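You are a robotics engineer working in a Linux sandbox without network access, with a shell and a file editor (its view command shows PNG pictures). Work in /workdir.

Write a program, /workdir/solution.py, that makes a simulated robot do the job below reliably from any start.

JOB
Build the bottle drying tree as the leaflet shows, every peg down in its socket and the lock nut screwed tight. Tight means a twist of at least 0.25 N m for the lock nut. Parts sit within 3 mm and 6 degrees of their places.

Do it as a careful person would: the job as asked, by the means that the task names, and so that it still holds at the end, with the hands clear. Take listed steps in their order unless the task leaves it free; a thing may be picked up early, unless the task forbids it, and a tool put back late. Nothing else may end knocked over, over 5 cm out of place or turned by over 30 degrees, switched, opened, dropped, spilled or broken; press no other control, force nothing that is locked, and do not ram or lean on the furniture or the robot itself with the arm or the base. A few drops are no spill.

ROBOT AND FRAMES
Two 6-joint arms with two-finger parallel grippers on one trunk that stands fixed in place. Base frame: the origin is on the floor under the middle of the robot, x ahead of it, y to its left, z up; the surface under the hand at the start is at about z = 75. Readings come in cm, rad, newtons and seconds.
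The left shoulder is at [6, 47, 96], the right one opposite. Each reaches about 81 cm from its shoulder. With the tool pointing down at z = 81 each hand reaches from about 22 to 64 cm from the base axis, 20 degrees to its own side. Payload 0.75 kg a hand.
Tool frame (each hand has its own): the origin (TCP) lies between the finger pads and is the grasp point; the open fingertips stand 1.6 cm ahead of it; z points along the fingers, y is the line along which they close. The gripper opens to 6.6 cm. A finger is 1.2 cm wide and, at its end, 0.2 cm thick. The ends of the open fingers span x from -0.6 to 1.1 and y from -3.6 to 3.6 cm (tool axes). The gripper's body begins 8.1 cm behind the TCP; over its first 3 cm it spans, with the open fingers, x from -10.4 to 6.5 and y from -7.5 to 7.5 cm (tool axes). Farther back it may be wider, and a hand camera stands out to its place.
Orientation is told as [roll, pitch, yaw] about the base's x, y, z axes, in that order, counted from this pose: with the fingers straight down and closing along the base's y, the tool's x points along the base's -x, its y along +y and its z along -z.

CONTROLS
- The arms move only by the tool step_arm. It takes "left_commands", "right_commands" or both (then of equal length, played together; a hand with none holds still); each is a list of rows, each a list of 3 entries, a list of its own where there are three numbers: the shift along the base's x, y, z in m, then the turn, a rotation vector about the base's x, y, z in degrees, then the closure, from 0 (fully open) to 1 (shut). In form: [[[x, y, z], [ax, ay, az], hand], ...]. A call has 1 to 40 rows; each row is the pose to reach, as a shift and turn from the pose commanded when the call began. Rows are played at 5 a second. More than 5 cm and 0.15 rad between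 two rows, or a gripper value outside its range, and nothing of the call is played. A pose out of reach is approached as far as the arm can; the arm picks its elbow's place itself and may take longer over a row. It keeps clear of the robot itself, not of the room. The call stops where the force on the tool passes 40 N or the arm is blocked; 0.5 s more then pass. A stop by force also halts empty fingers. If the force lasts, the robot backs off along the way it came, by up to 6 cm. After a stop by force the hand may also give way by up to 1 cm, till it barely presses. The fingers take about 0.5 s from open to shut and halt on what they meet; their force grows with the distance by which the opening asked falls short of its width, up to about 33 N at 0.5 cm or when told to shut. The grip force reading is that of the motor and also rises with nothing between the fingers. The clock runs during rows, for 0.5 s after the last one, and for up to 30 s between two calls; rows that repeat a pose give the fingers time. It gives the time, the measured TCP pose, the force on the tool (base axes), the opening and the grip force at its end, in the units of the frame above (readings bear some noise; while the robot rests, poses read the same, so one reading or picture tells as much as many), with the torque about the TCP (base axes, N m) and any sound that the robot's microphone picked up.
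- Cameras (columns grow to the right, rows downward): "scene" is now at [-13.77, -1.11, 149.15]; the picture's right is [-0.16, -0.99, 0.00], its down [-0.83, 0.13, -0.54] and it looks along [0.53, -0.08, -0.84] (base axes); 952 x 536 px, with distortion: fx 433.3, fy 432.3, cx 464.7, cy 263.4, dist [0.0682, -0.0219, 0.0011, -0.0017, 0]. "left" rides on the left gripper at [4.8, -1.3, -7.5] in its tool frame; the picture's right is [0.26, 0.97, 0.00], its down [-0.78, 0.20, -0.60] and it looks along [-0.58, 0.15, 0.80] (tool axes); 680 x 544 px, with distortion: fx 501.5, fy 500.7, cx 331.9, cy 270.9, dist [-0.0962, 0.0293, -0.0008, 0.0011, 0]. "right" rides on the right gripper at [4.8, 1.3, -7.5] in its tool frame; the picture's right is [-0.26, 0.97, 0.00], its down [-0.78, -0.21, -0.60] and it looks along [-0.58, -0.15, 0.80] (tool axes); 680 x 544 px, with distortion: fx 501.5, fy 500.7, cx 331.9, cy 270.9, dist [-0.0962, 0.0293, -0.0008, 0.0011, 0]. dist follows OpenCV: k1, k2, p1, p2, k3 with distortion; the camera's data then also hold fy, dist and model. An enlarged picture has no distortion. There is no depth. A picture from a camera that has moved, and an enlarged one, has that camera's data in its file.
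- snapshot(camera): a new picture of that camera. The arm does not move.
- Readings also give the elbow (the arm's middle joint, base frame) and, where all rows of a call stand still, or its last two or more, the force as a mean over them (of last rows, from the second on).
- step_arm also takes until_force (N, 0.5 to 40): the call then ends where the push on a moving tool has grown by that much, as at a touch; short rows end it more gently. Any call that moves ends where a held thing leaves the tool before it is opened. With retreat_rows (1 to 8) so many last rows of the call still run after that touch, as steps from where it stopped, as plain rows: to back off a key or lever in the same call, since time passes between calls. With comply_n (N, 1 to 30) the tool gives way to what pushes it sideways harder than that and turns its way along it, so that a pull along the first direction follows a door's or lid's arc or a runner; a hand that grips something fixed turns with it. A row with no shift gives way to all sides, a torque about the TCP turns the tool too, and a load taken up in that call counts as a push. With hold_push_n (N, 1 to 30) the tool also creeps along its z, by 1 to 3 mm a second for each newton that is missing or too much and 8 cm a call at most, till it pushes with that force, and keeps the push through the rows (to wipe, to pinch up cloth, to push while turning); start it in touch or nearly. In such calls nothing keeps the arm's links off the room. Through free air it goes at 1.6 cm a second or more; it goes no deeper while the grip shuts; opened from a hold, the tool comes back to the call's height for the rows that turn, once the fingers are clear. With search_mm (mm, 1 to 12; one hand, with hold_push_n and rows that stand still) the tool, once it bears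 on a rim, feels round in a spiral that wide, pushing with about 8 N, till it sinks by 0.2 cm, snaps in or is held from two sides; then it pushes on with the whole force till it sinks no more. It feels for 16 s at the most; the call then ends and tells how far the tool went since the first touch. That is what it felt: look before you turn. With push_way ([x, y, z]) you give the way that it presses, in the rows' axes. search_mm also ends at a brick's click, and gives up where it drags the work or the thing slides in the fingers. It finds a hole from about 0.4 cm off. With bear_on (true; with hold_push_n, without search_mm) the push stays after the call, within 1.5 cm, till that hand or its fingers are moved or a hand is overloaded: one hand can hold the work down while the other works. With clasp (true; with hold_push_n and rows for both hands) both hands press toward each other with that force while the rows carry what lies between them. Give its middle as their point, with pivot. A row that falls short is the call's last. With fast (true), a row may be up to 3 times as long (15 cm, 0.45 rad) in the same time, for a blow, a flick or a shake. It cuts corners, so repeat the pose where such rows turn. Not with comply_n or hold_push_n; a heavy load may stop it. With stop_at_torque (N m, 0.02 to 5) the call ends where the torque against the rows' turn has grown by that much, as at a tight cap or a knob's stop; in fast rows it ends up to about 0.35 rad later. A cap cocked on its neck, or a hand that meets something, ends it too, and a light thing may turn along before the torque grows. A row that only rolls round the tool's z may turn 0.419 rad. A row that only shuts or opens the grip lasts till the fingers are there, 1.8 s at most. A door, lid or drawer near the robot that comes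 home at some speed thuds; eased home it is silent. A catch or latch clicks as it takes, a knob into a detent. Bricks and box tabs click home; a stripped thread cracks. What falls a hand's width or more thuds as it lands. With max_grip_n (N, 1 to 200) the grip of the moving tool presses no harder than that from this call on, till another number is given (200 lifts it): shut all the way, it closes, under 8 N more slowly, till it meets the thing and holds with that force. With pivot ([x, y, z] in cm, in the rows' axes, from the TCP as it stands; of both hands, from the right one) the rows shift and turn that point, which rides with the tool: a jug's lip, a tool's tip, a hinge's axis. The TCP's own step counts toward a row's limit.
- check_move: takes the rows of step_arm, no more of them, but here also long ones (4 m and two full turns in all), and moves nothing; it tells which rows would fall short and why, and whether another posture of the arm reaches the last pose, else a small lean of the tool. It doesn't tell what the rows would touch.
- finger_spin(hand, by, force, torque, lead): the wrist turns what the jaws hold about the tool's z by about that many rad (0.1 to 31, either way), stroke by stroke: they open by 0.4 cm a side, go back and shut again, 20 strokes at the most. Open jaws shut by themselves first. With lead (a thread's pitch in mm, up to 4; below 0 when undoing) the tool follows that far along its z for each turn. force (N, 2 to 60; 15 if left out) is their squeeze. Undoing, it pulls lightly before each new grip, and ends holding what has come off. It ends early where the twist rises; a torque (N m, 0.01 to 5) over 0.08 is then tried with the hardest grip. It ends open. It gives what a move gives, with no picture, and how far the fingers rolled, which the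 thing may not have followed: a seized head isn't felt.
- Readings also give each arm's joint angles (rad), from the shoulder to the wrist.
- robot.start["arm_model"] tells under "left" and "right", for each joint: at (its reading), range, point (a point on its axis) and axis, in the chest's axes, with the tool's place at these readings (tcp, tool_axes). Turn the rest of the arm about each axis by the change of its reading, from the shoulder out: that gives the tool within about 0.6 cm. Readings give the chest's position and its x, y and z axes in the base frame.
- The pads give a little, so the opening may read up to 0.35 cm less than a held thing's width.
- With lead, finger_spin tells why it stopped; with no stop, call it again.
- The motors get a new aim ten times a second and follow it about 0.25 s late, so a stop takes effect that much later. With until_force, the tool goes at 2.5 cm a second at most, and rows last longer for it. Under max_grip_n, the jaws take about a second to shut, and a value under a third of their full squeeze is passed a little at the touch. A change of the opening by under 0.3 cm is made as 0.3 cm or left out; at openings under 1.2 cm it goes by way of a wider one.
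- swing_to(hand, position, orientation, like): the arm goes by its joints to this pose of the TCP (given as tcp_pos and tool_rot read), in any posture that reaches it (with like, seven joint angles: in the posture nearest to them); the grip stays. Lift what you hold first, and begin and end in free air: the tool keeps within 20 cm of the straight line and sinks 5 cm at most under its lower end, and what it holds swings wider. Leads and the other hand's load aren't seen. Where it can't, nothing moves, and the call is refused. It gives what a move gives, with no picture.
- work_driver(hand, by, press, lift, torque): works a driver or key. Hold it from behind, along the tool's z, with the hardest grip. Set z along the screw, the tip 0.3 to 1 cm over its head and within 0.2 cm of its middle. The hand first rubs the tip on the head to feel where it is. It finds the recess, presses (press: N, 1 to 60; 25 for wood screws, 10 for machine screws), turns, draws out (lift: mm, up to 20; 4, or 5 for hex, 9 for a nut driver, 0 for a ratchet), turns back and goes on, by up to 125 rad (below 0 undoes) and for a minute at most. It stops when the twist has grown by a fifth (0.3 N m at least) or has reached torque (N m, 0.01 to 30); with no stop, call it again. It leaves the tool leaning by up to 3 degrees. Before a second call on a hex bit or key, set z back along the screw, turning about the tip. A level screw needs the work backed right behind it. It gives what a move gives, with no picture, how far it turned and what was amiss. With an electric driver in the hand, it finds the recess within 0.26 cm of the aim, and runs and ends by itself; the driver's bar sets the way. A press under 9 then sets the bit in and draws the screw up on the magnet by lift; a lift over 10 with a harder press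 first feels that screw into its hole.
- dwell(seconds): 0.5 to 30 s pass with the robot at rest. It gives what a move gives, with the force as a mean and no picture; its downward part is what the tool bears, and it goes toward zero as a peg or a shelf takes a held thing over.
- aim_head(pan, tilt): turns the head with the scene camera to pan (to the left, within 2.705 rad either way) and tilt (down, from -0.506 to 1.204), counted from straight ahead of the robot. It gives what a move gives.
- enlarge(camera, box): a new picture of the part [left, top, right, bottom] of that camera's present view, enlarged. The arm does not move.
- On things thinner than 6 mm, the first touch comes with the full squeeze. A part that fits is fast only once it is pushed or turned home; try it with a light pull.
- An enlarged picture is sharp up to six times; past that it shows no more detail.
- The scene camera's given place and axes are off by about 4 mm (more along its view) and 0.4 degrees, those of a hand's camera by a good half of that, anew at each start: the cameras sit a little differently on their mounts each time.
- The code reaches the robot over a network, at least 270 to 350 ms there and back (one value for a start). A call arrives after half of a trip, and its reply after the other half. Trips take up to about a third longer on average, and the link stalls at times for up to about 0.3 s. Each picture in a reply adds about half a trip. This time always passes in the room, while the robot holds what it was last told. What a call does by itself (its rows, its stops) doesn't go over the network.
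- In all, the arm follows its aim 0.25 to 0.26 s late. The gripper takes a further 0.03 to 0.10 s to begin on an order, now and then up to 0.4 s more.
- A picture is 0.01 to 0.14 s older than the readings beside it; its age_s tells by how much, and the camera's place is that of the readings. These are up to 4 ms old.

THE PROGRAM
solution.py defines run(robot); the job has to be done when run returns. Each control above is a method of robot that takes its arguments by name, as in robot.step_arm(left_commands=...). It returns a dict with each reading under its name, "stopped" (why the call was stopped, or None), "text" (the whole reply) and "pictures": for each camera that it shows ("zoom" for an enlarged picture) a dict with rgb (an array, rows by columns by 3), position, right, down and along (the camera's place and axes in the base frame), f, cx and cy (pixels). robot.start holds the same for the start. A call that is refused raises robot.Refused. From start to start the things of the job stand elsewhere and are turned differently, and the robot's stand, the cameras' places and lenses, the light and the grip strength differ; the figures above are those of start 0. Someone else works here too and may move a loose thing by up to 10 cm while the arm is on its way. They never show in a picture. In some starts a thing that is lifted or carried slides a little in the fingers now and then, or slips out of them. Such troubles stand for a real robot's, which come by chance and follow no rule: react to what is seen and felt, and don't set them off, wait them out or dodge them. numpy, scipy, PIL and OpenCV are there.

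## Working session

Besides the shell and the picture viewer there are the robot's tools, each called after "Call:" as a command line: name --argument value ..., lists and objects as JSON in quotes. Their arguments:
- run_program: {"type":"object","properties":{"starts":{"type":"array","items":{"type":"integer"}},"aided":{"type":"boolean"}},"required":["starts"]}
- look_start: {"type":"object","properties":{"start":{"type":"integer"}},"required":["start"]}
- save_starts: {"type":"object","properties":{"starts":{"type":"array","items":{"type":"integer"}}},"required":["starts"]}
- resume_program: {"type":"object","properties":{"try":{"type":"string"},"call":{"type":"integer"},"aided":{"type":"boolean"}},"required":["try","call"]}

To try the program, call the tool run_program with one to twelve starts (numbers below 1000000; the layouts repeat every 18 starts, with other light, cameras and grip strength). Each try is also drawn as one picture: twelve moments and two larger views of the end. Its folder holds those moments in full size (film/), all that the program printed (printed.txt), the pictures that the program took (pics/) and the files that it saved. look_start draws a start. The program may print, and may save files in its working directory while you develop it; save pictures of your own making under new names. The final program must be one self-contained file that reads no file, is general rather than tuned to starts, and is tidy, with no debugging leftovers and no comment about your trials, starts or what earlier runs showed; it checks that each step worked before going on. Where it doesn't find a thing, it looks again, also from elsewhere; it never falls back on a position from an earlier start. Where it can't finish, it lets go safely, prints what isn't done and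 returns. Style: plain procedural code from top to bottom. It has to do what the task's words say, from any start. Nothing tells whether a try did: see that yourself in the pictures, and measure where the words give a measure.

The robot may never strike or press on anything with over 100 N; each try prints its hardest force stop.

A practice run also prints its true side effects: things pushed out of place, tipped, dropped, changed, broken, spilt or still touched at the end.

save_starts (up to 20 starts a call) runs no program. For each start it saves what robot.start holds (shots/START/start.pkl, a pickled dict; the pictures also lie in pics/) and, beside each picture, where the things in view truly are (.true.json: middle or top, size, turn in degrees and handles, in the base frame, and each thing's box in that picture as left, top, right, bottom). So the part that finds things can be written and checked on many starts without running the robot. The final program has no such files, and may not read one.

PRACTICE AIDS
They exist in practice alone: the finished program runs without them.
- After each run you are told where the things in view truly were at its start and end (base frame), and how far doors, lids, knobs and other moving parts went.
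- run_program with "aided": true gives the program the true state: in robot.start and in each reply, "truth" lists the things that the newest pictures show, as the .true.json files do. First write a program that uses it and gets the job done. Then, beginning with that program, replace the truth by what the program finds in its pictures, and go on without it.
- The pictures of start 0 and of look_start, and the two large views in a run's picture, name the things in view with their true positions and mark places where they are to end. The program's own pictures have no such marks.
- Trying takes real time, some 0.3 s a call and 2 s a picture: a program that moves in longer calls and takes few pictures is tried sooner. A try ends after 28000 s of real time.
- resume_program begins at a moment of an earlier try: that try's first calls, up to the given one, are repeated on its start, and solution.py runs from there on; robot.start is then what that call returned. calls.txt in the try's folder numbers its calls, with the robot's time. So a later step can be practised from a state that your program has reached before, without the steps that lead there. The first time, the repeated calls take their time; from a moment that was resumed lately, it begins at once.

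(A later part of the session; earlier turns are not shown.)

Call:
run_program --starts '[0,1,2,3,4,5,6,8,9,10,12,13]'

```text
start 0: the program ran to its end; ended at 2509 s after 1011 calls; force stops 0; side effects: none; picture: runs/026_start0/film.png
truly, at the start (base frame, cm): spacer ring middle [36.2, -35.2, 77.2], turned -86.0 degrees; peg hub middle [52.6, -30.1, 78.5], turned -17.0 degrees; long peg middle [49.0, 24.2, 81.9], turned -90.0 degrees; long peg middle [49.0, 19.8, 81.9], turned -90.0 degrees; long peg middle [49.0, 15.4, 81.9], turned -90.0 degrees; long peg middle [49.0, 11.0, 81.9], turned -90.0 degrees; spacer ring middle [28.9, -36.9, 77.2], turned -143.0 degrees; peg hub middle [50.6, -50.6, 77.7], turned -110.0 degrees; long peg middle [54.5, 24.2, 81.9], turned -90.0 degrees; long peg middle [54.5, 19.8, 81.9], turned -90.0 degrees; long peg middle [54.5, 15.4, 81.9], turned -90.0 degrees; long peg middle [54.5, 11.0, 81.9], turned -90.0 degrees; spacer ring middle [62.6, -36.7, 77.2], turned -103.0 degrees; peg hub middle [34.1, -50.8, 77.7], turned 116.0 degrees; short peg middle [39.5, 24.2, 80.2], turned -90.0 degrees; short peg middle [39.5, 19.8, 80.2], turned -90.0 degrees
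truly, at the end (base frame, cm): spacer ring middle [44.8, -9.1, 85.8], turned 142.0 degrees; peg hub middle [44.9, -9.1, 95.7], turned 140.0 degrees; long peg middle [49.7, -13.0, 85.7], turned 79.0 degrees; long peg middle [40.1, -5.3, 85.7], turned -101.0 degrees; long peg middle [41.0, -13.9, 85.7], turned -11.0 degrees; long peg middle [51.0, -8.4, 92.3], turned 124.0 degrees; spacer ring middle [44.8, -9.1, 92.4], turned 51.0 degrees; peg hub middle [44.8, -9.1, 89.1], turned -38.0 degrees; long peg middle [48.7, -4.3, 85.7], turned 169.0 degrees; long peg middle [45.6, -15.2, 92.3], turned 35.0 degrees; long peg middle [44.1, -3.0, 92.3], turned -146.0 degrees; long peg middle [38.7, -9.9, 92.3], turned 88.0 degrees; spacer ring middle [44.9, -9.1, 79.2], turned 53.0 degrees; peg hub middle [44.9, -9.1, 82.5], turned 51.0 degrees; short peg middle [48.8, -12.4, 97.5], turned 78.0 degrees; short peg middle [41.6, -13.1, 97.5], turned -12.0 degrees
The tree is built and its lock nut is tight.

start 1: the program ran to its end; ended at 2219 s after 898 calls; force stops 0; side effects: none; picture: runs/026_start1/film.png
truly, at the start (base frame, cm): spacer ring middle [31.1, -12.2, 77.2], turned -19.0 degrees; peg hub middle [54.0, -24.8, 78.5], turned -90.0 degrees; long peg middle [49.0, 29.2, 81.9], turned -90.0 degrees; long peg middle [49.0, 24.8, 81.9], turned -90.0 degrees; long peg middle [49.0, 20.4, 81.9], turned -90.0 degrees; long peg middle [49.0, 16.0, 81.9], turned -90.0 degrees; spacer ring middle [45.5, -25.6, 77.2], turned -110.0 degrees; peg hub middle [52.8, -40.6, 78.5], turned -134.0 degrees; long peg middle [54.5, 29.2, 81.9], turned -90.0 degrees; long peg middle [54.5, 24.8, 81.9], turned -90.0 degrees; long peg middle [54.5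, 20.4, 81.9], turned -90.0 degrees; long peg middle [54.5, 16.0, 81.9], turned -90.0 degrees; spacer ring middle [30.2, -31.5, 77.2], turned 123.0 degrees; peg hub middle [36.7, -42.2, 78.5], turned 93.0 degrees; short peg middle [39.5, 29.2, 80.2], turned -90.0 degrees; short peg middle [39.5, 24.8, 80.2], turned -90.0 degrees
truly, at the end (base frame, cm): spacer ring middle [30.6, -3.6, 85.8], turned 51.0 degrees; peg hub middle [30.7, -3.6, 82.5], turned 141.0 degrees; long peg middle [35.4, -7.4, 85.7], turned -120.0 degrees; long peg middle [34.5, 1.2, 85.7], turned 169.0 degrees; long peg middle [31.3, -9.7, 92.3], turned 34.0 degrees; long peg middle [26.8, -8.3, 85.7], turned 169.0 degrees; spacer ring middle [30.6, -3.5, 79.2], turned 140.0 degrees; peg hub middle [30.6, -3.6, 89.1], turned 51.0 degrees; long peg middle [25.9, 0.3, 85.7], turned -120.0 degrees; long peg middle [36.7, -2.9, 92.3], turned 124.0 degrees; long peg middle [30.0, 2.6, 92.3], turned -146.0 degrees; long peg middle [24.5, -4.2, 92.3], turned -56.0 degrees; spacer ring middle [30.6, -3.6, 92.4], turned 51.0 degrees; peg hub middle [30.6, -3.5, 95.7], turned -127.0 degrees; short peg middle [34.7, -6.6, 97.5], turned 81.0 degrees; short peg middle [39.5, 24.9, 80.2], turned -88.0 degrees
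Step 13: the spacer ring is not where it was.
Step 18: the right arm was stopped: stopped in row 25 (right hand): the held thing left the tool; the commanded pose is now the measured one.
Step 18: the short peg is not seen at its place.
Step 18: the short peg is not seen at its place.
Step 18: the short peg is not seen at its place.
Step 18: the short peg is not seen at its place.
Not fitted: short peg, lock nut.
The lock nut is not tight.

start 2: the program ran to its end; ended at 571 s after 243 calls; force stops 3, the hardest at 40 N; side effects: none; picture: runs/026_start2/film.png
truly, at the start (base frame, cm): spacer ring middle [52.2, -29.7, 77.2], turned 97.0 degrees; peg hub middle [71.0, -41.2, 78.5], turned -6.0 degrees; long peg middle [59.0, 29.2, 81.9], turned -90.0 degrees; long peg middle [59.0, 24.8, 81.9], turned -90.0 degrees; long peg middle [59.0, 20.4, 81.9], turned -90.0 degrees; long peg middle [59.0, 16.0, 81.9], turned -90.0 degrees; spacer ring middle [59.5, -21.8, 77.2], turned 98.0 degrees; peg hub middle [58.0, -46.8, 77.3], turned -5.0 degrees; long peg middle [64.5, 29.2, 81.9], turned -90.0 degrees; long peg middle [64.5, 24.8, 81.9], turned -90.0 degrees; long peg middle [64.5, 20.4, 81.9], turned -90.0 degrees; long peg middle [64.5, 16.0, 81.9], turned -90.0 degrees; spacer ring middle [60.6, -33.1, 77.2], turned -1.0 degrees; peg hub middle [43.5, -42.2, 78.5], turned 48.0 degrees; short peg middle [49.5, 29.2, 80.2], turned -90.0 degrees; short peg middle [49.5, 24.8, 80.2], turned -90.0 degrees
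truly, at the end (base frame, cm): spacer ring middle [59.4, -7.8, 79.2], turned 21.0 degrees; peg hub middle [71.0, -41.2, 78.5], turned -6.0 degrees; long peg middle [57.3, -2.0, 85.7], turned -150.0 degrees; long peg middle [59.0, 24.8, 81.9], turned -90.0 degrees; long peg middle [59.0, 20.4, 81.9], turned -90.0 degrees; long peg middle [59.0, 16.0, 81.9], turned -90.0 degrees; spacer ring middle [59.5, -21.8, 77.2], turned 98.0 degrees; peg hub middle [58.0, -46.8, 77.3], turned -5.0 degrees; long peg middle [64.5, 29.2, 81.9], turned -90.0 degrees; long peg middle [64.5, 24.8, 81.9], turned -90.0 degrees; long peg middle [64.5, 20.4, 81.9], turned -90.0 degrees; long peg middle [64.5, 16.0, 81.9], turned -90.0 degrees; peg hub middle [59.5, -7.8, 82.5], turned -70.0 degrees; short peg middle [49.5, 29.2, 80.2], turned -90.0 degrees; short peg middle [49.5, 24.8, 80.2], turned -90.0 degrees; short peg middle [49.5, 20.4, 80.2], turned -90.0 degrees
Step 4: the right arm was stopped: stopped in row 9 (right hand): the force on the tool passed its limit at 40 N (the readings are from after the stop); the commanded pose is now the measured one.
Step 4: the right arm was stopped: stopped in row 9 (right hand): the force on the tool passed its limit at 40 N (the readings are from after the stop); the commanded pose is now the measured one.
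Step 4: the right arm was stopped: stopped in row 7 (right hand): the force on the tool passed its limit at 40 N (the readings are from after the stop); the commanded pose is now the measured one.
Step 4: the base is not seen after its turn.
Step 4: row 7 steps farther than a row can; nothing moved.
The hands are not clear: row 7 steps farther than a row can; nothing moved.
Not fitted: long peg, long peg, long peg, spacer ring, green hub, long peg, long peg, long peg, long peg, spacer ring, red hub, short peg, short peg, short peg, short peg, lock nut.
The lock nut is not tight.

start 3: the program ran to its end; ended at 3727 s after 1374 calls; force stops 0; side effects: bt peg3 is still touched; picture: runs/026_start3/film.png
truly, at the start (base frame, cm): spacer ring middle [41.0, -33.5, 77.2], turned 178.0 degrees; peg hub middle [54.0, -34.8, 78.5], turned -90.0 degrees; long peg middle [49.0, 19.2, 81.9], turned -90.0 degrees; long peg middle [49.0, 14.8, 81.9], turned -90.0 degrees; long peg middle [49.0, 10.4, 81.9], turned -90.0 degrees; long peg middle [49.0, 6.0, 81.9], turned -90.0 degrees; spacer ring middle [29.9, -32.8, 77.2], turned -101.0 degrees; peg hub middle [61.6, -49.4, 78.5], turned 75.0 degrees; long peg middle [54.5, 19.2, 81.9], turned -90.0 degrees; long peg middle [54.5, 14.8, 81.9], turned -90.0 degrees; long peg middle [54.5, 10.4, 81.9], turned -90.0 degrees; long peg middle [54.5, 6.0, 81.9], turned -90.0 degrees; spacer ring middle [31.5, -25.7, 77.2], turned 111.0 degrees; peg hub middle [36.9, -46.7, 78.5], turned -112.0 degrees; short peg middle [39.5, 19.2, 80.2], turned -90.0 degrees; short peg middle [39.5, 14.8, 80.2], turned -90.0 degrees
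truly, at the end (base frame, cm): peg hub middle [25.2, -20.2, 81.6], turned 64.0 degrees; long peg middle [28.6, -23.3, 86.8], turned 98.0 degrees; long peg middle [21.0, -25.5, 83.2], turned -149.0 degrees; long peg middle [19.2, -17.3, 82.6], turned -98.0 degrees; long peg middle [22.2, -26.2, 91.0], turned 81.0 degrees; peg hub middle [22.4, -20.3, 87.5], turned 61.0 degrees; long peg middle [26.4, -14.8, 85.7], turned -180.0 degrees; long peg middle [15.6, -21.7, 87.9], turned -59.0 degrees; long peg middle [26.3, -18.6, 93.0], turned 136.0 degrees; long peg middle [19.5, -14.4, 89.8], turned 129.0 degrees; spacer ring middle [21.0, -20.2, 90.5], turned -34.0 degrees; peg hub middle [19.6, -20.2, 93.5], turned -34.0 degrees; short peg middle [14.9, -17.6, 93.3], turned -102.0 degrees; short peg middle [16.3, -24.5, 94.0], turned 27.0 degrees; short peg middle [22.6, -23.0, 97.0], turned 120.0 degrees; short peg middle [21.1, -15.9, 96.3], turned 178.0 degrees
Step 20: the lock nut is not seen on the stud.
Step 20: the lock nut is not seen on the stud.
Step 20: the lock nut is not seen on the stud.
Step 20: the lock nut is not seen on the stud.
Step 20: the base is not found.
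The lock nut is not tight.

start 4: the program ran to its end; ended at 3143 s after 1215 calls; force stops 0; side effects: none; picture: runs/026_start4/film.png
truly, at the start (base frame, cm): spacer ring middle [52.1, -42.7, 77.2], turned -14.0 degrees; peg hub middle [54.0, -24.8, 78.5], turned -90.0 degrees; long peg middle [49.0, 29.2, 81.9], turned -90.0 degrees; long peg middle [49.0, 24.8, 81.9], turned -90.0 degrees; long peg middle [49.0, 20.4, 81.9], turned -90.0 degrees; long peg middle [49.0, 16.0, 81.9], turned -90.0 degrees; spacer ring middle [28.6, -32.1, 77.2], turned 63.0 degrees; peg hub middle [41.2, -31.5, 78.5], turned 174.0 degrees; long peg middle [54.5, 29.2, 81.9], turned -90.0 degrees; long peg middle [54.5, 24.8, 81.9], turned -90.0 degrees; long peg middle [54.5, 20.4, 81.9], turned -90.0 degrees; long peg middle [54.5, 16.0, 81.9], turned -90.0 degrees; spacer ring middle [45.6, -41.5, 77.2], turned 40.0 degrees; peg hub middle [35.0, -43.0, 78.5], turned -16.0 degrees; short peg middle [39.5, 29.2, 80.2], turned -90.0 degrees; short peg middle [39.5, 24.8, 80.2], turned -90.0 degrees
truly, at the end (base frame, cm): spacer ring middle [42.4, 3.2, 79.2], turned -55.0 degrees; peg hub middle [42.4, 3.2, 82.5], turned 126.0 degrees; long peg middle [46.0, -1.8, 85.7], turned 64.0 degrees; long peg middle [47.3, 6.8, 85.7], turned 154.0 degrees; long peg middle [38.7, 8.2, 85.7], turned -116.0 degrees; long peg middle [41.3, -2.9, 92.3], turned 18.0 degrees; spacer ring middle [42.4, 3.2, 92.4], turned -146.0 degrees; peg hub middle [42.4, 3.2, 89.1], turned -145.0 degrees; long peg middle [37.4, -0.4, 85.7], turned -45.0 degrees; long peg middle [48.4, 2.1, 92.3], turned 108.0 degrees; long peg middle [43.5, 9.2, 92.3], turned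 -162.0 degrees; long peg middle [36.3, 4.3, 92.3], turned 129.0 degrees; spacer ring middle [42.4, 3.2, 85.8], turned 125.0 degrees; peg hub middle [42.4, 3.2, 95.7], turned -56.0 degrees; short peg middle [45.2, -1.0, 97.5], turned 61.0 degrees; short peg middle [46.6, 6.0, 97.5], turned 151.0 degrees
Step 1: the spacer ring does not go over the post.
The tree is built and its lock nut is tight.

start 5: the program ran to its end; ended at 3198 s after 1222 calls; force stops 0; side effects: bt knob is still touched; picture: runs/026_start5/film.png
truly, at the start (base frame, cm): spacer ring middle [29.6, -38.3, 77.2], turned 30.0 degrees; peg hub middle [52.5, -30.4, 78.5], turned -24.0 degrees; long peg middle [49.0, 29.2, 81.9], turned -90.0 degrees; long peg middle [49.0, 24.8, 81.9], turned -90.0 degrees; long peg middle [49.0, 20.4, 81.9], turned -90.0 degrees; long peg middle [49.0, 16.0, 81.9], turned -90.0 degrees; spacer ring middle [29.0, -31.5, 77.2], turned -106.0 degrees; peg hub middle [49.2, -45.8, 77.8], turned 170.0 degrees; long peg middle [54.5, 29.2, 81.9], turned -90.0 degrees; long peg middle [54.5, 24.8, 81.9], turned -90.0 degrees; long peg middle [54.5, 20.4, 81.9], turned -90.0 degrees; long peg middle [54.5, 16.0, 81.9], turned -90.0 degrees; spacer ring middle [29.6, -21.0, 77.2], turned 46.0 degrees; peg hub middle [39.0, -35.8, 78.5], turned -90.0 degrees; short peg middle [39.5, 29.2, 80.2], turned -90.0 degrees; short peg middle [39.5, 24.8, 80.2], turned -90.0 degrees
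truly, at the end (base frame, cm): spacer ring middle [34.1, -3.2, 92.4], turned -132.0 degrees; peg hub middle [34.1, -3.2, 95.7], turned 138.0 degrees; long peg middle [38.6, -7.3, 85.7], turned -123.0 degrees; long peg middle [38.1, 1.4, 85.7], turned 166.0 degrees; long peg middle [29.4, 0.8, 85.7], turned 76.0 degrees; long peg middle [34.4, -9.4, 92.3], turned 31.0 degrees; spacer ring middle [34.0, -3.2, 85.8], turned -132.0 degrees; peg hub middle [34.1, -3.2, 89.1], turned 48.0 degrees; long peg middle [29.9, -7.8, 85.7], turned 147.0 degrees; long peg middle [40.2, -2.9, 92.3], turned -59.0 degrees; long peg middle [33.7, 2.9, 92.3], turned 31.0 degrees; long peg middle [27.9, -3.6, 92.3], turned 143.0 degrees; spacer ring middle [34.0, -3.3, 79.2], turned 138.0 degrees; peg hub middle [34.0, -3.2, 82.5], turned 138.0 degrees; short peg middle [37.8, -6.6, 97.5], turned 75.0 degrees; short peg middle [30.3, 0.2, 97.6], turned -105.0 degrees
Step 1: the spacer ring does not go over the post.
Step 4: the peg is not seen in its socket.
Step 17: the right arm was stopped: stopped in row 10 (right hand): the held thing left the tool; the commanded pose is now the measured one.
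Step 19: the lock nut is not found.
Step 19: the lock nut is not found.
Step 19: the lock nut is not found.
Step 19: the lock nut is not found.
Step 19: the lock nut is not found.
Not fitted: lock nut.
The lock nut is not tight.

start 6: the program ran to its end; ended at 2673 s after 1083 calls; force stops 2, the hardest at 40 N; side effects: none; picture: runs/026_start6/film.png
truly, at the start (base frame, cm): spacer ring middle [51.2, -45.3, 76.6], turned 65.0 degrees; peg hub middle [64.0, -24.8, 78.5], turned -90.0 degrees; long peg middle [59.0, 29.2, 81.9], turned -90.0 degrees; long peg middle [59.0, 24.8, 81.9], turned -90.0 degrees; long peg middle [59.0, 20.4, 81.9], turned -90.0 degrees; long peg middle [59.0, 16.0, 81.9], turned -90.0 degrees; spacer ring middle [45.0, -23.8, 77.2], turned -90.0 degrees; peg hub middle [64.9, -39.1, 78.5], turned -36.0 degrees; long peg middle [64.5, 29.2, 81.9], turned -90.0 degrees; long peg middle [64.5, 24.8, 81.9], turned -90.0 degrees; long peg middle [64.5, 20.4, 81.9], turned -90.0 degrees; long peg middle [64.5, 16.0, 81.9], turned -90.0 degrees; spacer ring middle [40.3, -32.3, 77.2], turned 110.0 degrees; peg hub middle [49.0, -35.8, 78.5], turned -90.0 degrees; short peg middle [49.5, 29.2, 80.2], turned -90.0 degrees; short peg middle [49.5, 24.8, 80.2], turned -90.0 degrees
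truly, at the end (base frame, cm): spacer ring middle [48.0, -11.1, 92.4], turned -165.0 degrees; peg hub middle [66.9, -23.6, 79.4], turned -104.0 degrees; long peg middle [53.9, -9.6, 85.7], turned 95.0 degrees; long peg middle [46.5, -5.1, 85.7], turned 90.0 degrees; long peg middle [42.0, -12.6, 85.7], turned 95.0 degrees; long peg middle [44.9, -16.5, 92.3], turned -2.0 degrees; spacer ring middle [47.9, -11.1, 85.8], turned 104.0 degrees; peg hub middle [48.0, -11.1, 89.1], turned -164.0 degrees; long peg middle [49.4, -17.1, 85.7], turned 23.0 degrees; long peg middle [53.3, -14.2, 92.3], turned 70.0 degrees; long peg middle [51.0, -5.8, 92.3], turned -134.0 degrees; long peg middle [42.6, -8.1, 92.4], turned -79.0 degrees; spacer ring middle [48.0, -11.2, 79.2], turned 14.0 degrees; peg hub middle [48.0, -11.1, 82.5], turned -166.0 degrees; short peg middle [49.5, 29.2, 80.2], turned -90.0 degrees; short peg middle [49.5, 24.8, 80.2], turned -90.0 degrees
Step 2: the red hub is not where it was.
Step 6: the right arm was stopped: stopped in row 7 (right hand): the force on the tool passed its limit at 40 N (the readings are from after the stop); the commanded pose is now the measured one.
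Step 6: the right arm was stopped: stopped in row 5 (right hand): the force on the tool passed its limit at 40 N (the readings are from after the stop); the commanded pose is now the measured one.
Step 7: the spacer ring is not where it was.
Step 10: the fingers have missed the stud.
Step 11: the fingers have missed the stud.
Step 11: the base is not seen after its turn.
Step 11: the fingers have missed the stud.
Step 14: the fingers have missed the red hub.
Step 14: no red hub is found within reach.
Step 14: no red hub is found within reach.
Step 14: no red hub is found within reach.
Step 14: no red hub is found within reach.
Not fitted: red hub, short peg, short peg, short peg, short peg, lock nut.
The lock nut is not tight.

start 8: the program ran to its end; ended at 3134 s after 1191 calls; force stops 0; side effects: none; picture: runs/026_start8/film.png
truly, at the start (base frame, cm): spacer ring middle [43.4, -45.8, 76.0], turned 6.0 degrees; peg hub middle [56.4, -26.1, 78.5], turned -174.0 degrees; long peg middle [54.0, 29.2, 81.9], turned -90.0 degrees; long peg middle [54.0, 24.8, 81.9], turned -90.0 degrees; long peg middle [54.0, 20.4, 81.9], turned -90.0 degrees; long peg middle [54.0, 16.0, 81.9], turned -90.0 degrees; spacer ring middle [45.2, -21.5, 77.2], turned 100.0 degrees; peg hub middle [56.6, -45.7, 77.7], turned -52.0 degrees; long peg middle [59.5, 29.2, 81.9], turned -90.0 degrees; long peg middle [59.5, 24.8, 81.9], turned -90.0 degrees; long peg middle [59.5, 20.4, 81.9], turned -90.0 degrees; long peg middle [59.5, 16.0, 81.9], turned -90.0 degrees; spacer ring middle [34.8, -14.5, 77.2], turned 23.0 degrees; peg hub middle [36.8, -33.0, 78.5], turned 4.0 degrees; short peg middle [44.5, 29.2, 80.2], turned -90.0 degrees; short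 peg middle [44.5, 24.8, 80.2], turned -90.0 degrees
truly, at the end (base frame, cm): spacer ring middle [47.1, 2.5, 85.8], turned -108.0 degrees; peg hub middle [47.2, 2.5, 95.7], turned 162.0 degrees; long peg middle [41.3, 4.4, 85.7], turned -99.0 degrees; long peg middle [45.2, -3.3, 85.7], turned -27.0 degrees; long peg middle [53.0, 0.6, 85.7], turned 100.0 degrees; long peg middle [44.4, 8.0, 92.3], turned -126.0 degrees; spacer ring middle [47.2, 2.5, 92.4], turned 71.0 degrees; peg hub middle [47.2, 2.5, 89.1], turned -109.0 degrees; long peg middle [49.0, 8.4, 85.7], turned 171.0 degrees; long peg middle [41.7, -0.3, 92.3], turned 108.0 degrees; long peg middle [49.9, -3.0, 92.3], turned -104.0 degrees; long peg middle [52.7, 5.3, 92.3], turned -14.0 degrees; spacer ring middle [47.2, 2.6, 79.2], turned 73.0 degrees; peg hub middle [47.1, 2.5, 82.5], turned 72.0 degrees; short peg middle [42.3, 4.1, 97.5], turned -80.0 degrees; short peg middle [48.7, 7.4, 97.5], turned -170.0 degrees
Step 1: the spacer ring is not where it was.
Step 1: the spacer ring is not where it was.
Step 1: the spacer ring is not where it was.
Step 5: the long peg is not where it was.
Step 7: the spacer ring is not where it was.
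Step 7: the spacer ring is not where it was.
Step 20: the fingers have missed the lock nut.
Step 20: the lock nut is not seen on the stud.
Step 20: the lock nut is not seen on the stud.
Step 20: the left arm was stopped: stopped in row 37 (left hand): the held thing left the tool; the commanded pose is now the measured one.
Step 20: the left arm was stopped: stopped in row 23 (left hand): the held thing left the tool; the commanded pose is now the measured one.
The lock nut is not tight.

start 9: the program ran to its end; ended at 3051 s after 1134 calls; force stops 0; side effects: none; picture: runs/026_start9/film.png
truly, at the start (base frame, cm): spacer ring middle [44.3, -21.9, 77.2], turned -54.0 degrees; peg hub middle [54.0, -19.8, 78.5], turned -90.0 degrees; long peg middle [49.0, 34.2, 81.9], turned -90.0 degrees; long peg middle [49.0, 29.8, 81.9], turned -90.0 degrees; long peg middle [49.0, 25.4, 81.9], turned -90.0 degrees; long peg middle [49.0, 21.0, 81.9], turned -90.0 degrees; spacer ring middle [44.3, -31.9, 77.2], turned 25.0 degrees; peg hub middle [55.2, -35.1, 78.5], turned 6.0 degrees; long peg middle [54.5, 34.2, 81.9], turned -90.0 degrees; long peg middle [54.5, 29.8, 81.9], turned -90.0 degrees; long peg middle [54.5, 25.4, 81.9], turned -90.0 degrees; long peg middle [54.5, 21.0, 81.9], turned -90.0 degrees; spacer ring middle [30.6, -16.6, 77.2], turned 95.0 degrees; peg hub middle [32.1, -29.9, 78.5], turned 165.0 degrees; short peg middle [39.5, 34.2, 80.2], turned -90.0 degrees; short peg middle [39.5, 29.8, 80.2], turned -90.0 degrees
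truly, at the end (base frame, cm): spacer ring middle [38.2, 8.1, 85.8], turned -177.0 degrees; peg hub middle [38.2, 8.1, 95.7], turned -88.0 degrees; long peg middle [32.1, 7.7, 85.7], turned -77.0 degrees; long peg middle [38.6, 1.9, 85.7], turned 13.0 degrees; long peg middle [44.4, 8.5, 85.7], turned -58.0 degrees; long peg middle [33.7, 12.3, 92.3], turned -105.0 degrees; spacer ring middle [38.2, 8.1, 79.2], turned 4.0 degrees; peg hub middle [38.2, 8.1, 89.1], turned -88.0 degrees; long peg middle [37.8, 14.2, 85.7], turned 13.0 degrees; long peg middle [34.0, 3.6, 92.3], turned -34.0 degrees; long peg middle [42.7, 3.9, 92.3], turned 75.0 degrees; long peg middle [42.4, 12.6, 92.3], turned 165.0 degrees; spacer ring middle [38.2, 8.1, 92.4], turned -88.0 degrees; peg hub middle [38.2, 8.1, 82.5], turned 94.0 degrees; short peg middle [43.3, 8.3, 97.5], turned 101.0 degrees; short peg middle [33.1, 7.9, 97.5], turned -60.0 degrees
Step 11: the peg is not seen in its socket.
Step 20: the lock nut is not seen on the stud.
Step 20: the lock nut is not seen on the stud.
Step 20: the lock nut is not seen on the stud.
Step 20: the lock nut is not seen on the stud.
Step 20: the left arm was stopped: stopped in row 18 (left hand): the held thing left the tool; the commanded pose is now the measured one.
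The lock nut is not tight.

start 10: the program ran to its end; ended at 3287 s after 1300 calls; force stops 0; side effects: bt dish is still touched; picture: runs/026_start10/film.png
truly, at the start (base frame, cm): spacer ring middle [56.5, -44.4, 76.7], turned -160.0 degrees; peg hub middle [54.0, -24.8, 78.5], turned -90.0 degrees; long peg middle [49.0, 29.2, 81.9], turned -90.0 degrees; long peg middle [49.0, 24.8, 81.9], turned -90.0 degrees; long peg middle [49.0, 20.4, 81.9], turned -90.0 degrees; long peg middle [49.0, 16.0, 81.9], turned -90.0 degrees; spacer ring middle [30.0, -16.2, 77.2], turned 40.0 degrees; peg hub middle [39.2, -28.7, 78.5], turned -11.0 degrees; long peg middle [54.5, 29.2, 81.9], turned -90.0 degrees; long peg middle [54.5, 24.8, 81.9], turned -90.0 degrees; long peg middle [54.5, 20.4, 81.9], turned -90.0 degrees; long peg middle [54.5, 16.0, 81.9], turned -90.0 degrees; spacer ring middle [30.0, -37.1, 77.2], turned -54.0 degrees; peg hub middle [42.0, -45.6, 77.7], turned -172.0 degrees; short peg middle [39.5, 29.2, 80.2], turned -90.0 degrees; short peg middle [39.5, 24.8, 80.2], turned -90.0 degrees
truly, at the end (base frame, cm): spacer ring middle [28.5, 4.3, 79.2], turned 82.0 degrees; peg hub middle [27.5, 4.3, 95.6], turned -7.0 degrees; long peg middle [27.6, -1.8, 85.7], turned -176.0 degrees; long peg middle [34.2, 3.8, 86.1], turned -66.0 degrees; long peg middle [22.0, 4.8, 85.3], turned 134.0 degrees; long peg middle [22.9, 0.5, 92.0], turned -24.0 degrees; spacer ring middle [28.1, 4.3, 85.8], turned -6.0 degrees; peg hub middle [27.9, 4.3, 89.1], turned -6.0 degrees; long peg middle [28.6, 10.4, 85.7], turned 4.0 degrees; long peg middle [31.5, -0.5, 92.5], turned -112.0 degrees; long peg middle [32.5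, 8.2, 92.6], turned 157.0 degrees; long peg middle [23.8, 9.1, 92.1], turned 66.0 degrees; spacer ring middle [27.7, 4.3, 92.3], turned 84.0 degrees; peg hub middle [28.3, 4.3, 82.5], turned -95.0 degrees; short peg middle [26.8, -0.7, 97.5], turned 21.0 degrees; short peg middle [32.4, 3.7, 97.8], turned -68.0 degrees
Step 19: the lock nut is not where it was.
Step 20: the lock nut is not seen on the stud.
Step 20: the lock nut is not seen on the stud.
Step 20: the lock nut is not seen on the stud.
Step 20: the lock nut is not seen on the stud.
Step 20: the lock nut is not seen on the stud.
The lock nut is not tight.

start 12: the program ran to its end; ended at 2890 s after 1069 calls; force stops 0; side effects: none; picture: runs/026_start12/film.png
truly, at the start (base frame, cm): spacer ring middle [46.3, -40.2, 76.6], turned -180.0 degrees; peg hub middle [59.0, -19.8, 78.5], turned -90.0 degrees; long peg middle [54.0, 34.2, 81.9], turned -90.0 degrees; long peg middle [54.0, 29.8, 81.9], turned -90.0 degrees; long peg middle [54.0, 25.4, 81.9], turned -90.0 degrees; long peg middle [54.0, 21.0, 81.9], turned -90.0 degrees; spacer ring middle [41.7, -15.8, 77.2], turned 43.0 degrees; peg hub middle [66.5, -34.3, 78.5], turned -56.0 degrees; long peg middle [59.5, 34.2, 81.9], turned -90.0 degrees; long peg middle [59.5, 29.8, 81.9], turned -90.0 degrees; long peg middle [59.5, 25.4, 81.9], turned -90.0 degrees; long peg middle [59.5, 21.0, 81.9], turned -90.0 degrees; spacer ring middle [33.6, -11.0, 77.2], turned 144.0 degrees; peg hub middle [36.9, -31.2, 78.5], turned -78.0 degrees; short peg middle [44.5, 34.2, 80.2], turned -90.0 degrees; short peg middle [44.5, 29.8, 80.2], turned -90.0 degrees
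truly, at the end (base frame, cm): spacer ring middle [41.1, 6.9, 79.2], turned -46.0 degrees; peg hub middle [41.1, 6.9, 95.7], turned -47.0 degrees; long peg middle [36.7, 2.6, 85.7], turned 143.0 degrees; long peg middle [45.4, 2.4, 85.7], turned 35.0 degrees; long peg middle [45.6, 11.1, 85.7], turned 161.0 degrees; long peg middle [36.9, 11.3, 85.7], turned 71.0 degrees; spacer ring middle [41.1, 6.9, 92.4], turned 43.0 degrees; peg hub middle [41.1, 6.9, 89.1], turned -47.0 degrees; long peg middle [35.0, 7.1, 92.3], turned -83.0 degrees; long peg middle [40.9, 0.7, 92.3], turned 7.0 degrees; long peg middle [47.3, 6.7, 92.3], turned 138.0 degrees; long peg middle [41.3, 13.0, 92.3], turned 48.0 degrees; spacer ring middle [41.1, 6.9, 85.8], turned 43.0 degrees; peg hub middle [41.1, 6.9, 82.5], turned 44.0 degrees; short peg middle [44.5, 3.2, 97.5], turned 51.0 degrees; short peg middle [37.4, 3.5, 97.5], turned -178.0 degrees
Step 20: the lock nut is not seen on the stud.
Step 20: the left arm was stopped: stopped in row 25 (left hand): the held thing left the tool; the commanded pose is now the measured one.
Step 20: the left arm was stopped: stopped in row 19 (left hand): the held thing left the tool; the commanded pose is now the measured one.
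Step 20: the left arm was stopped: stopped in row 27 (left hand): the held thing left the tool; the commanded pose is now the measured one.
Step 20: the lock nut is not seen on the stud.
The lock nut is not tight.

start 13: the program ran to its end; ended at 1284 s after 505 calls; force stops 0; side effects: none; picture: runs/026_start13/film.png
truly, at the start (base frame, cm): spacer ring middle [45.1, -28.8, 77.2], turned 0.0 degrees; peg hub middle [54.0, -24.8, 78.5], turned -90.0 degrees; long peg middle [49.0, 29.2, 81.9], turned -90.0 degrees; long peg middle [49.0, 24.8, 81.9], turned -90.0 degrees; long peg middle [49.0, 20.4, 81.9], turned -90.0 degrees; long peg middle [49.0, 16.0, 81.9], turned -90.0 degrees; spacer ring middle [29.8, -30.3, 77.2], turned 45.0 degrees; peg hub middle [47.1, -45.7, 77.7], turned 148.0 degrees; long peg middle [54.5, 29.2, 81.9], turned -90.0 degrees; long peg middle [54.5, 24.8, 81.9], turned -90.0 degrees; long peg middle [54.5, 20.4, 81.9], turned -90.0 degrees; long peg middle [54.5, 16.0, 81.9], turned -90.0 degrees; spacer ring middle [38.4, -30.7, 77.2], turned -100.0 degrees; peg hub middle [33.5, -40.2, 78.5], turned 107.0 degrees; short peg middle [39.5, 29.2, 80.2], turned -90.0 degrees; short peg middle [39.5, 24.8, 80.2], turned -90.0 degrees
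truly, at the end (base frame, cm): spacer ring middle [45.4, -4.7, 79.2], turned -34.0 degrees; peg hub middle [45.4, -4.7, 82.5], turned 57.0 degrees; long peg middle [42.1, -9.9, 85.7], turned -42.0 degrees; long peg middle [50.6, -8.0, 85.7], turned -95.0 degrees; long peg middle [48.7, 0.5, 85.7], turned 175.0 degrees; long peg middle [49.0, 16.0, 81.9], turned -90.0 degrees; spacer ring middle [29.8, -30.3, 77.2], turned 45.0 degrees; peg hub middle [44.2, -44.5, 78.8], turned 105.0 degrees; long peg middle [40.2, -1.4, 85.7], turned -114.0 degrees; long peg middle [54.5, 24.8, 81.9], turned -90.0 degrees; long peg middle [54.5, 20.4, 81.9], turned -90.0 degrees; long peg middle [54.5, 16.0, 81.9], turned -90.0 degrees; spacer ring middle [45.4, -4.7, 85.8], turned -32.0 degrees; peg hub middle [33.5, -40.2, 78.5], turned 107.0 degrees; short peg middle [39.5, 29.2, 80.2], turned -90.0 degrees; short peg middle [39.5, 24.8, 80.2], turned -90.0 degrees
Step 2: the red hub is not where it was.
Step 8: no green hub is found within reach.
Step 8: no green hub is found within reach.
Step 8: no green hub is found within reach.
Step 8: no green hub is found within reach.
Step 8: no green hub is found within reach.
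Not fitted: green hub, long peg, long peg, long peg, long peg, spacer ring, red hub, short peg, short peg, short peg, short peg, lock nut.
The lock nut is not tight.
```

View /workdir/runs/026_start0/film.png

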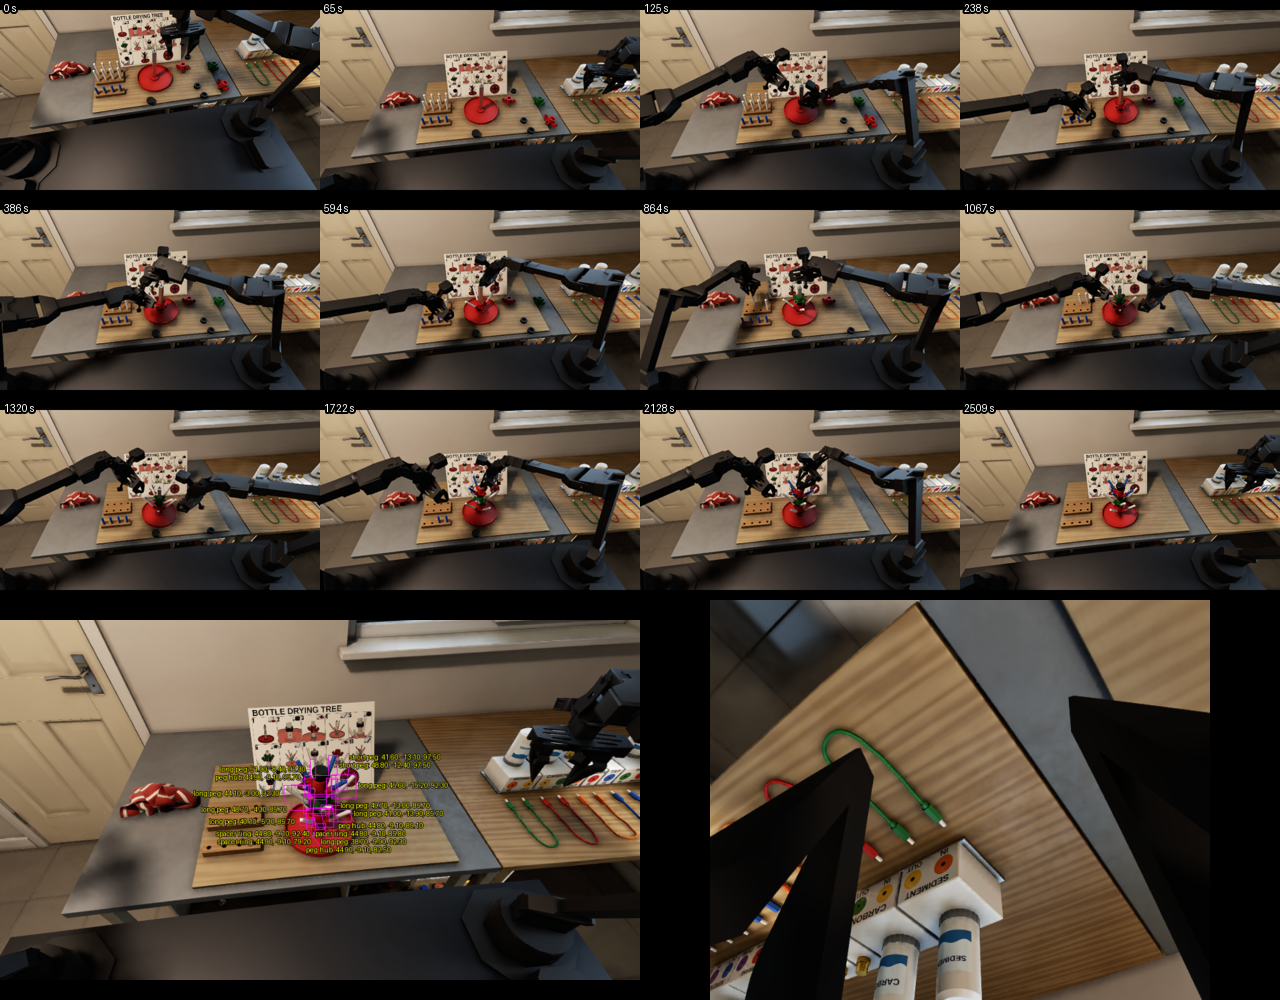

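```bash
cd /workdir && cp -r src bak/src_e && grep -hE "TURNED" runs/026_start*/log.txt | awk '{print}' | sed -E 's/^\[[ 0-9]+\] TURNED //' | sort | awk '{k=$1$2$3$4; n[k]++; s[k]+=$14; if($14<0.5)b[k]++} END{for(k in n)print k,n[k],s[k]/n[k],b[k]}'; for s in 1 3 10; do echo == $s; grep -hE "TURNED" runs/026_start$s/log.txt | cut -c1-150; done
```

```text
(1.4,7,6,4) 46 0.700435 5
(1.0,8,6,4) 44 0.606591 12
(1.2,5,6,4) 43 0.70907 4
(0.8,8,7.5,3) 47 0.674468 6
== 1
[  238   626] TURNED (0.8, 8, 7.5, 3) level 9 tilt 35 asked -58 got -59 eff 1.02 moved [-0.53  0.35] base [47.02 -4.23 76.23] 31.4
[  350   926] TURNED (1.4, 7, 6, 4) level 9 tilt 35 asked -91 got -85 eff 0.93 moved [-0.52  0.14] base [46.39 -3.97 76.22] -53.4
[  461  1189] TURNED (1.2, 5, 6, 4) level 9 tilt 35 asked -96 got -74 eff 0.77 moved [-0.2  -0.06] base [46.19 -4.01 76.23] -128.9
[  589  1470] TURNED (1.0, 8, 6, 4) level 9 tilt 40 asked -110 got -92 eff 0.84 moved [-0.57  0.61] base [45.61 -3.36 76.22] 140.5
[  821  2013] TURNED (0.8, 8, 7.5, 3) level 15 tilt 35 asked -63 got -42 eff 0.66 moved [-0.41 -0.  ] base [45.21 -3.39 76.23] 99.3
[  957  2388] TURNED (1.4, 7, 6, 4) level 15 tilt 40 asked -110 got -93 eff 0.84 moved [-0.36  0.33] base [44.88 -3.05 76.2 ] 6.4
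[ 1074  2705] TURNED (1.2, 5, 6, 4) level 15 tilt 40 asked -110 got -70 eff 0.64 moved [ 0.11 -0.07] base [44.99 -3.1  76.2 ] -64.0
[ 1115  2823] TURNED (1.0, 8, 6, 4) level 15 tilt 35 asked -36 got -30 eff 0.83 moved [-1.71 -0.1 ] base [43.28 -3.2  76.21] -94.2
[ 1233  3157] TURNED (0.8, 8, 7.5, 3) level 15 tilt 35 asked -105 got -72 eff 0.69 moved [-0.54  0.4 ] base [42.75 -2.81 76.19] -165.4
[ 1549  3942] TURNED (1.4, 7, 6, 4) level 22 tilt 35 asked -75 got -37 eff 0.49 moved [-2.38  0.38] base [40.41 -2.36 76.17] 158.0
[ 1585  4047] TURNED (1.2, 5, 6, 4) level 22 tilt 35 asked -36 got -26 eff 0.71 moved [-1.24 -1.31] base [39.17 -3.67 76.17] 132.4
[ 1707  4423] TURNED (1.0, 8, 6, 4) level 22 tilt 35 asked -109 got -70 eff 0.64 moved [-0.75  0.15] base [38.44 -3.53 76.16] 63.0
[ 1747  4546] TURNED (0.8, 8, 7.5, 3) level 22 tilt 35 asked -33 got -23 eff 0.71 moved [-1.29 -0.06] base [37.15 -3.58 76.16] 39.5
[ 1935  5093] TURNED (1.2, 5, 6, 4) level 22 tilt 35 asked -110 got -64 eff 0.58 moved [-0.6   0.95] base [33.34 -2.7  76.14] 16.8
[ 1997  5307] TURNED (1.0, 8, 6, 4) level 22 tilt 25 asked -86 got -56 eff 0.65 moved [-2.57 -0.06] base [30.77 -2.76 76.15] -39.2
== 3
[  243   616] TURNED (1.2, 5, 6, 4) level 9 tilt 30 asked -63 got -40 eff 0.64 moved [ 0.45 -0.39] base [ 47.64 -15.46  76.17] -39.4
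[  374   994] TURNED (1.0, 8, 6, 4) level 9 tilt 30 asked -110 got -72 eff 0.65 moved [-0.74  0.62] base [ 46.94 -14.88  76.17] -111.2
[  415  1103] TURNED (0.8, 8, 7.5, 3) level 9 tilt 30 asked -39 got -36 eff 0.92 moved [ 0.25 -0.66] base [ 47.2  -15.55  76.18] -147.0
[  522  1379] TURNED (1.4, 7, 6, 4) level 9 tilt 30 asked -99 got -87 eff 0.88 moved [1.11 0.53] base [ 48.31 -15.03  76.18] 125.7
[  630  1607] TURNED (1.2, 5, 6, 4) level 9 tilt 35 asked -101 got -82 eff 0.81 moved [-0.86 -0.66] base [ 47.46 -15.73  76.19] 43.7
[  872  2211] TURNED (1.0, 8, 6, 4) level 15 tilt 30 asked -62 got -26 eff 0.41 moved [-0.81  0.31] base [ 46.65 -15.42  76.19] 19.9
[  908  2330] TURNED (0.8, 8, 7.5, 3) level 15 tilt 30 asked -34 got -30 eff 0.89 moved [-0.31  0.23] base [ 46.33 -15.19  76.19] -10.4
[ 1024  2647] TURNED (1.4, 7, 6, 4) level 15 tilt 30 asked -99 got -74 eff 0.75 moved [-0.58  0.02] base [ 45.77 -15.15  76.17] -84.7
[ 1138  2964] TURNED (1.2, 5, 6, 4) level 15 tilt 30 asked -110 got -50 eff 0.45 moved [-0.17  0.7 ] base [ 45.6  -14.45  76.16] -134.4
[ 1186  3110] TURNED (1.0, 8, 6, 4) level 15 tilt 30 asked -63 got -49 eff 0.78 moved [0.64 0.65] base [ 46.24 -13.8   76.17] 176.5
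[ 1340  3513] TURNED (0.8, 8, 7.5, 3) level 15 tilt 30 asked -107 got -62 eff 0.58 moved [-0.07 -0.03] base [ 46.18 -13.83  76.17] 114.4
[ 1386  3640] TURNED (1.4, 7, 6, 4) level 15 tilt 30 asked -39 got -36 eff 0.93 moved [-0.73  0.62] base [ 45.45 -13.21  76.17] 78.3
[ 1622  4249] TURNED (1.2, 5, 6, 4) level 22 tilt 30 asked -49 got -40 eff 0.83 moved [-0.22  0.64] base [ 45.22 -12.59  76.18] 37.9
[ 1748  4603] TURNED (1.0, 8, 6, 4) level 22 tilt 35 asked -103 got -47 eff 0.45 moved [ 0.03 -0.15] base [ 45.25 -12.73  76.15] -8.8
[ 1802  4766] TURNED (0.8, 8, 7.5, 3) level 22 tilt 35 asked -52 got -37 eff 0.71 moved [-0.16  0.06] base [ 45.09 -12.67  76.14] -45.4
[ 1920  5111] TURNED (1.4, 7, 6, 4) level 22 tilt 35 asked -110 got -65 eff 0.59 moved [-0.46  0.44] base [ 44.62 -12.21  76.14] -110.6
[ 1960  5221] TURNED (1.2, 5, 6, 4) level 22 tilt 30 asked -39 got -25 eff 0.64 moved [-0.35  0.49] base [ 44.27 -11.72  76.14] -135.6
[ 2085  5608] TURNED (1.0, 8, 6, 4) level 22 tilt 30 asked -110 got -38 eff 0.35 moved [-0.34  0.28] base [ 43.91 -11.42  76.15] -173.8
[ 2139  5790] TURNED (0.8, 8, 7.5, 3) level 22 tilt 25 asked -69 got -42 eff 0.61 moved [-0.36  0.44] base [ 43.54 -10.98  76.13] 144.4
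== 10
[  247   656] TURNED (1.4, 7, 6, 4) level 9 tilt 35 asked -57 got -31 eff 0.55 moved [-2.49  2.25] base [44.32 -3.67 76.17] -32.4
[  362   954] TURNED (1.2, 5, 6, 4) level 9 tilt 35 asked -110 got -95 eff 0.86 moved [-0.5   0.37] base [43.81 -3.23 76.12] -125.6
[  497  1290] TURNED (1.0, 8, 6, 4) level 9 tilt 35 asked -110 got -88 eff 0.80 moved [-1.1   1.14] base [42.72 -2.08 76.12] 144.2
[  639  1596] TURNED (0.8, 8, 7.5, 3) level 9 tilt 35 asked -110 got -67 eff 0.61 moved [-0.59  0.42] base [42.11 -1.64 76.13] 78.8
[  684  1710] TURNED (1.4, 7, 6, 4) level 9 tilt 35 asked -47 got -37 eff 0.78 moved [-0.21  0.48] base [41.9  -1.16 76.15] 42.0
[  892  2213] TURNED (1.2, 5, 6, 4) level 15 tilt 35 asked -54 got -43 eff 0.81 moved [-0.48  0.93] base [41.45 -0.23 76.11] -2.2
[ 1006  2531] TURNED (1.0, 8, 6, 4) level 15 tilt 40 asked -105 got -73 eff 0.69 moved [-0.52  0.25] base [40.91  0.01 76.1 ] -74.9
[ 1147  2930] TURNED (0.8, 8, 7.5, 3) level 15 tilt 40 asked -110 got -67 eff 0.60 moved [-0.6  0.1] base [40.29  0.12 76.1 ] -141.4
[ 1196  3067] TURNED (1.4, 7, 6, 4) level 15 tilt 35 asked -51 got -41 eff 0.80 moved [-0.79  0.4 ] base [39.5   0.52 76.11] 177.5
[ 1308  3357] TURNED (1.2, 5, 6, 4) level 15 tilt 35 asked -106 got -88 eff 0.83 moved [-0.71  0.17] base [38.77  0.68 76.13] 89.6
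[ 1555  3970] TURNED (1.0, 8, 6, 4) level 22 tilt 35 asked -60 got -29 eff 0.49 moved [-0.29  0.21] base [38.48  0.89 76.11] 60.2
[ 1592  4077] TURNED (0.8, 8, 7.5, 3) level 22 tilt 35 asked -28 got -21 eff 0.77 moved [-0.36  0.6 ] base [38.12  1.48 76.11] 38.7
[ 1708  4420] TURNED (1.4, 7, 6, 4) level 22 tilt 35 asked -103 got -56 eff 0.54 moved [-0.58  0.36] base [37.53  1.78 76.11] -17.3
[ 1745  4529] TURNED (1.2, 5, 6, 4) level 22 tilt 35 asked -42 got -33 eff 0.79 moved [-0.83  0.91] base [36.7   2.69 76.1 ] -50.1
[ 1873  4926] TURNED (1.0, 8, 6, 4) level 22 tilt 35 asked -104 got -44 eff 0.42 moved [-2.05  0.41] base [34.64  3.1  76.1 ] -94.2
[ 1924  5096] TURNED (0.8, 8, 7.5, 3) level 22 tilt 35 asked -58 got -15 eff 0.25 moved [-1.25  0.25] base [33.39  3.35 76.11] -108.9
[ 1965  5222] TURNED (1.4, 7, 6, 4) level 22 tilt 35 asked -43 got -15 eff 0.35 moved [-0.91  0.47] base [32.48  3.82 76.1 ] -123.7
[ 2091  5554] TURNED (1.2, 5, 6, 4) level 22 tilt 35 asked -110 got -17 eff 0.16 moved [-1.15  0.53] base [31.32  4.39 76.11] -141.4
[ 2156  5790] TURNED (1.0, 8, 6, 4) level 22 tilt 30 asked -108 got -28 eff 0.26 moved [-0.61  0.41] base [30.71  4.8  76.11] -169.8
[ 2210  5990] TURNED (0.8, 8, 7.5, 3) level 22 tilt 30 asked -77 got -10 eff 0.13 moved [-0.41  0.37] base [30.3   5.17 76.11] -179.5
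[ 2264  6193] TURNED (1.4, 7, 6, 4) level 22 tilt 35 asked -67 got -34 eff 0.51 moved [-0.34  0.28] base [29.96  5.46 76.11] 146.8
[ 2302  6306] TURNED (1.2, 5, 6, 4) level 22 tilt 30 asked -29 got -19 eff 0.63 moved [-0.53 -1.17] base [29.43  4.29 76.1 ] 128.2
```

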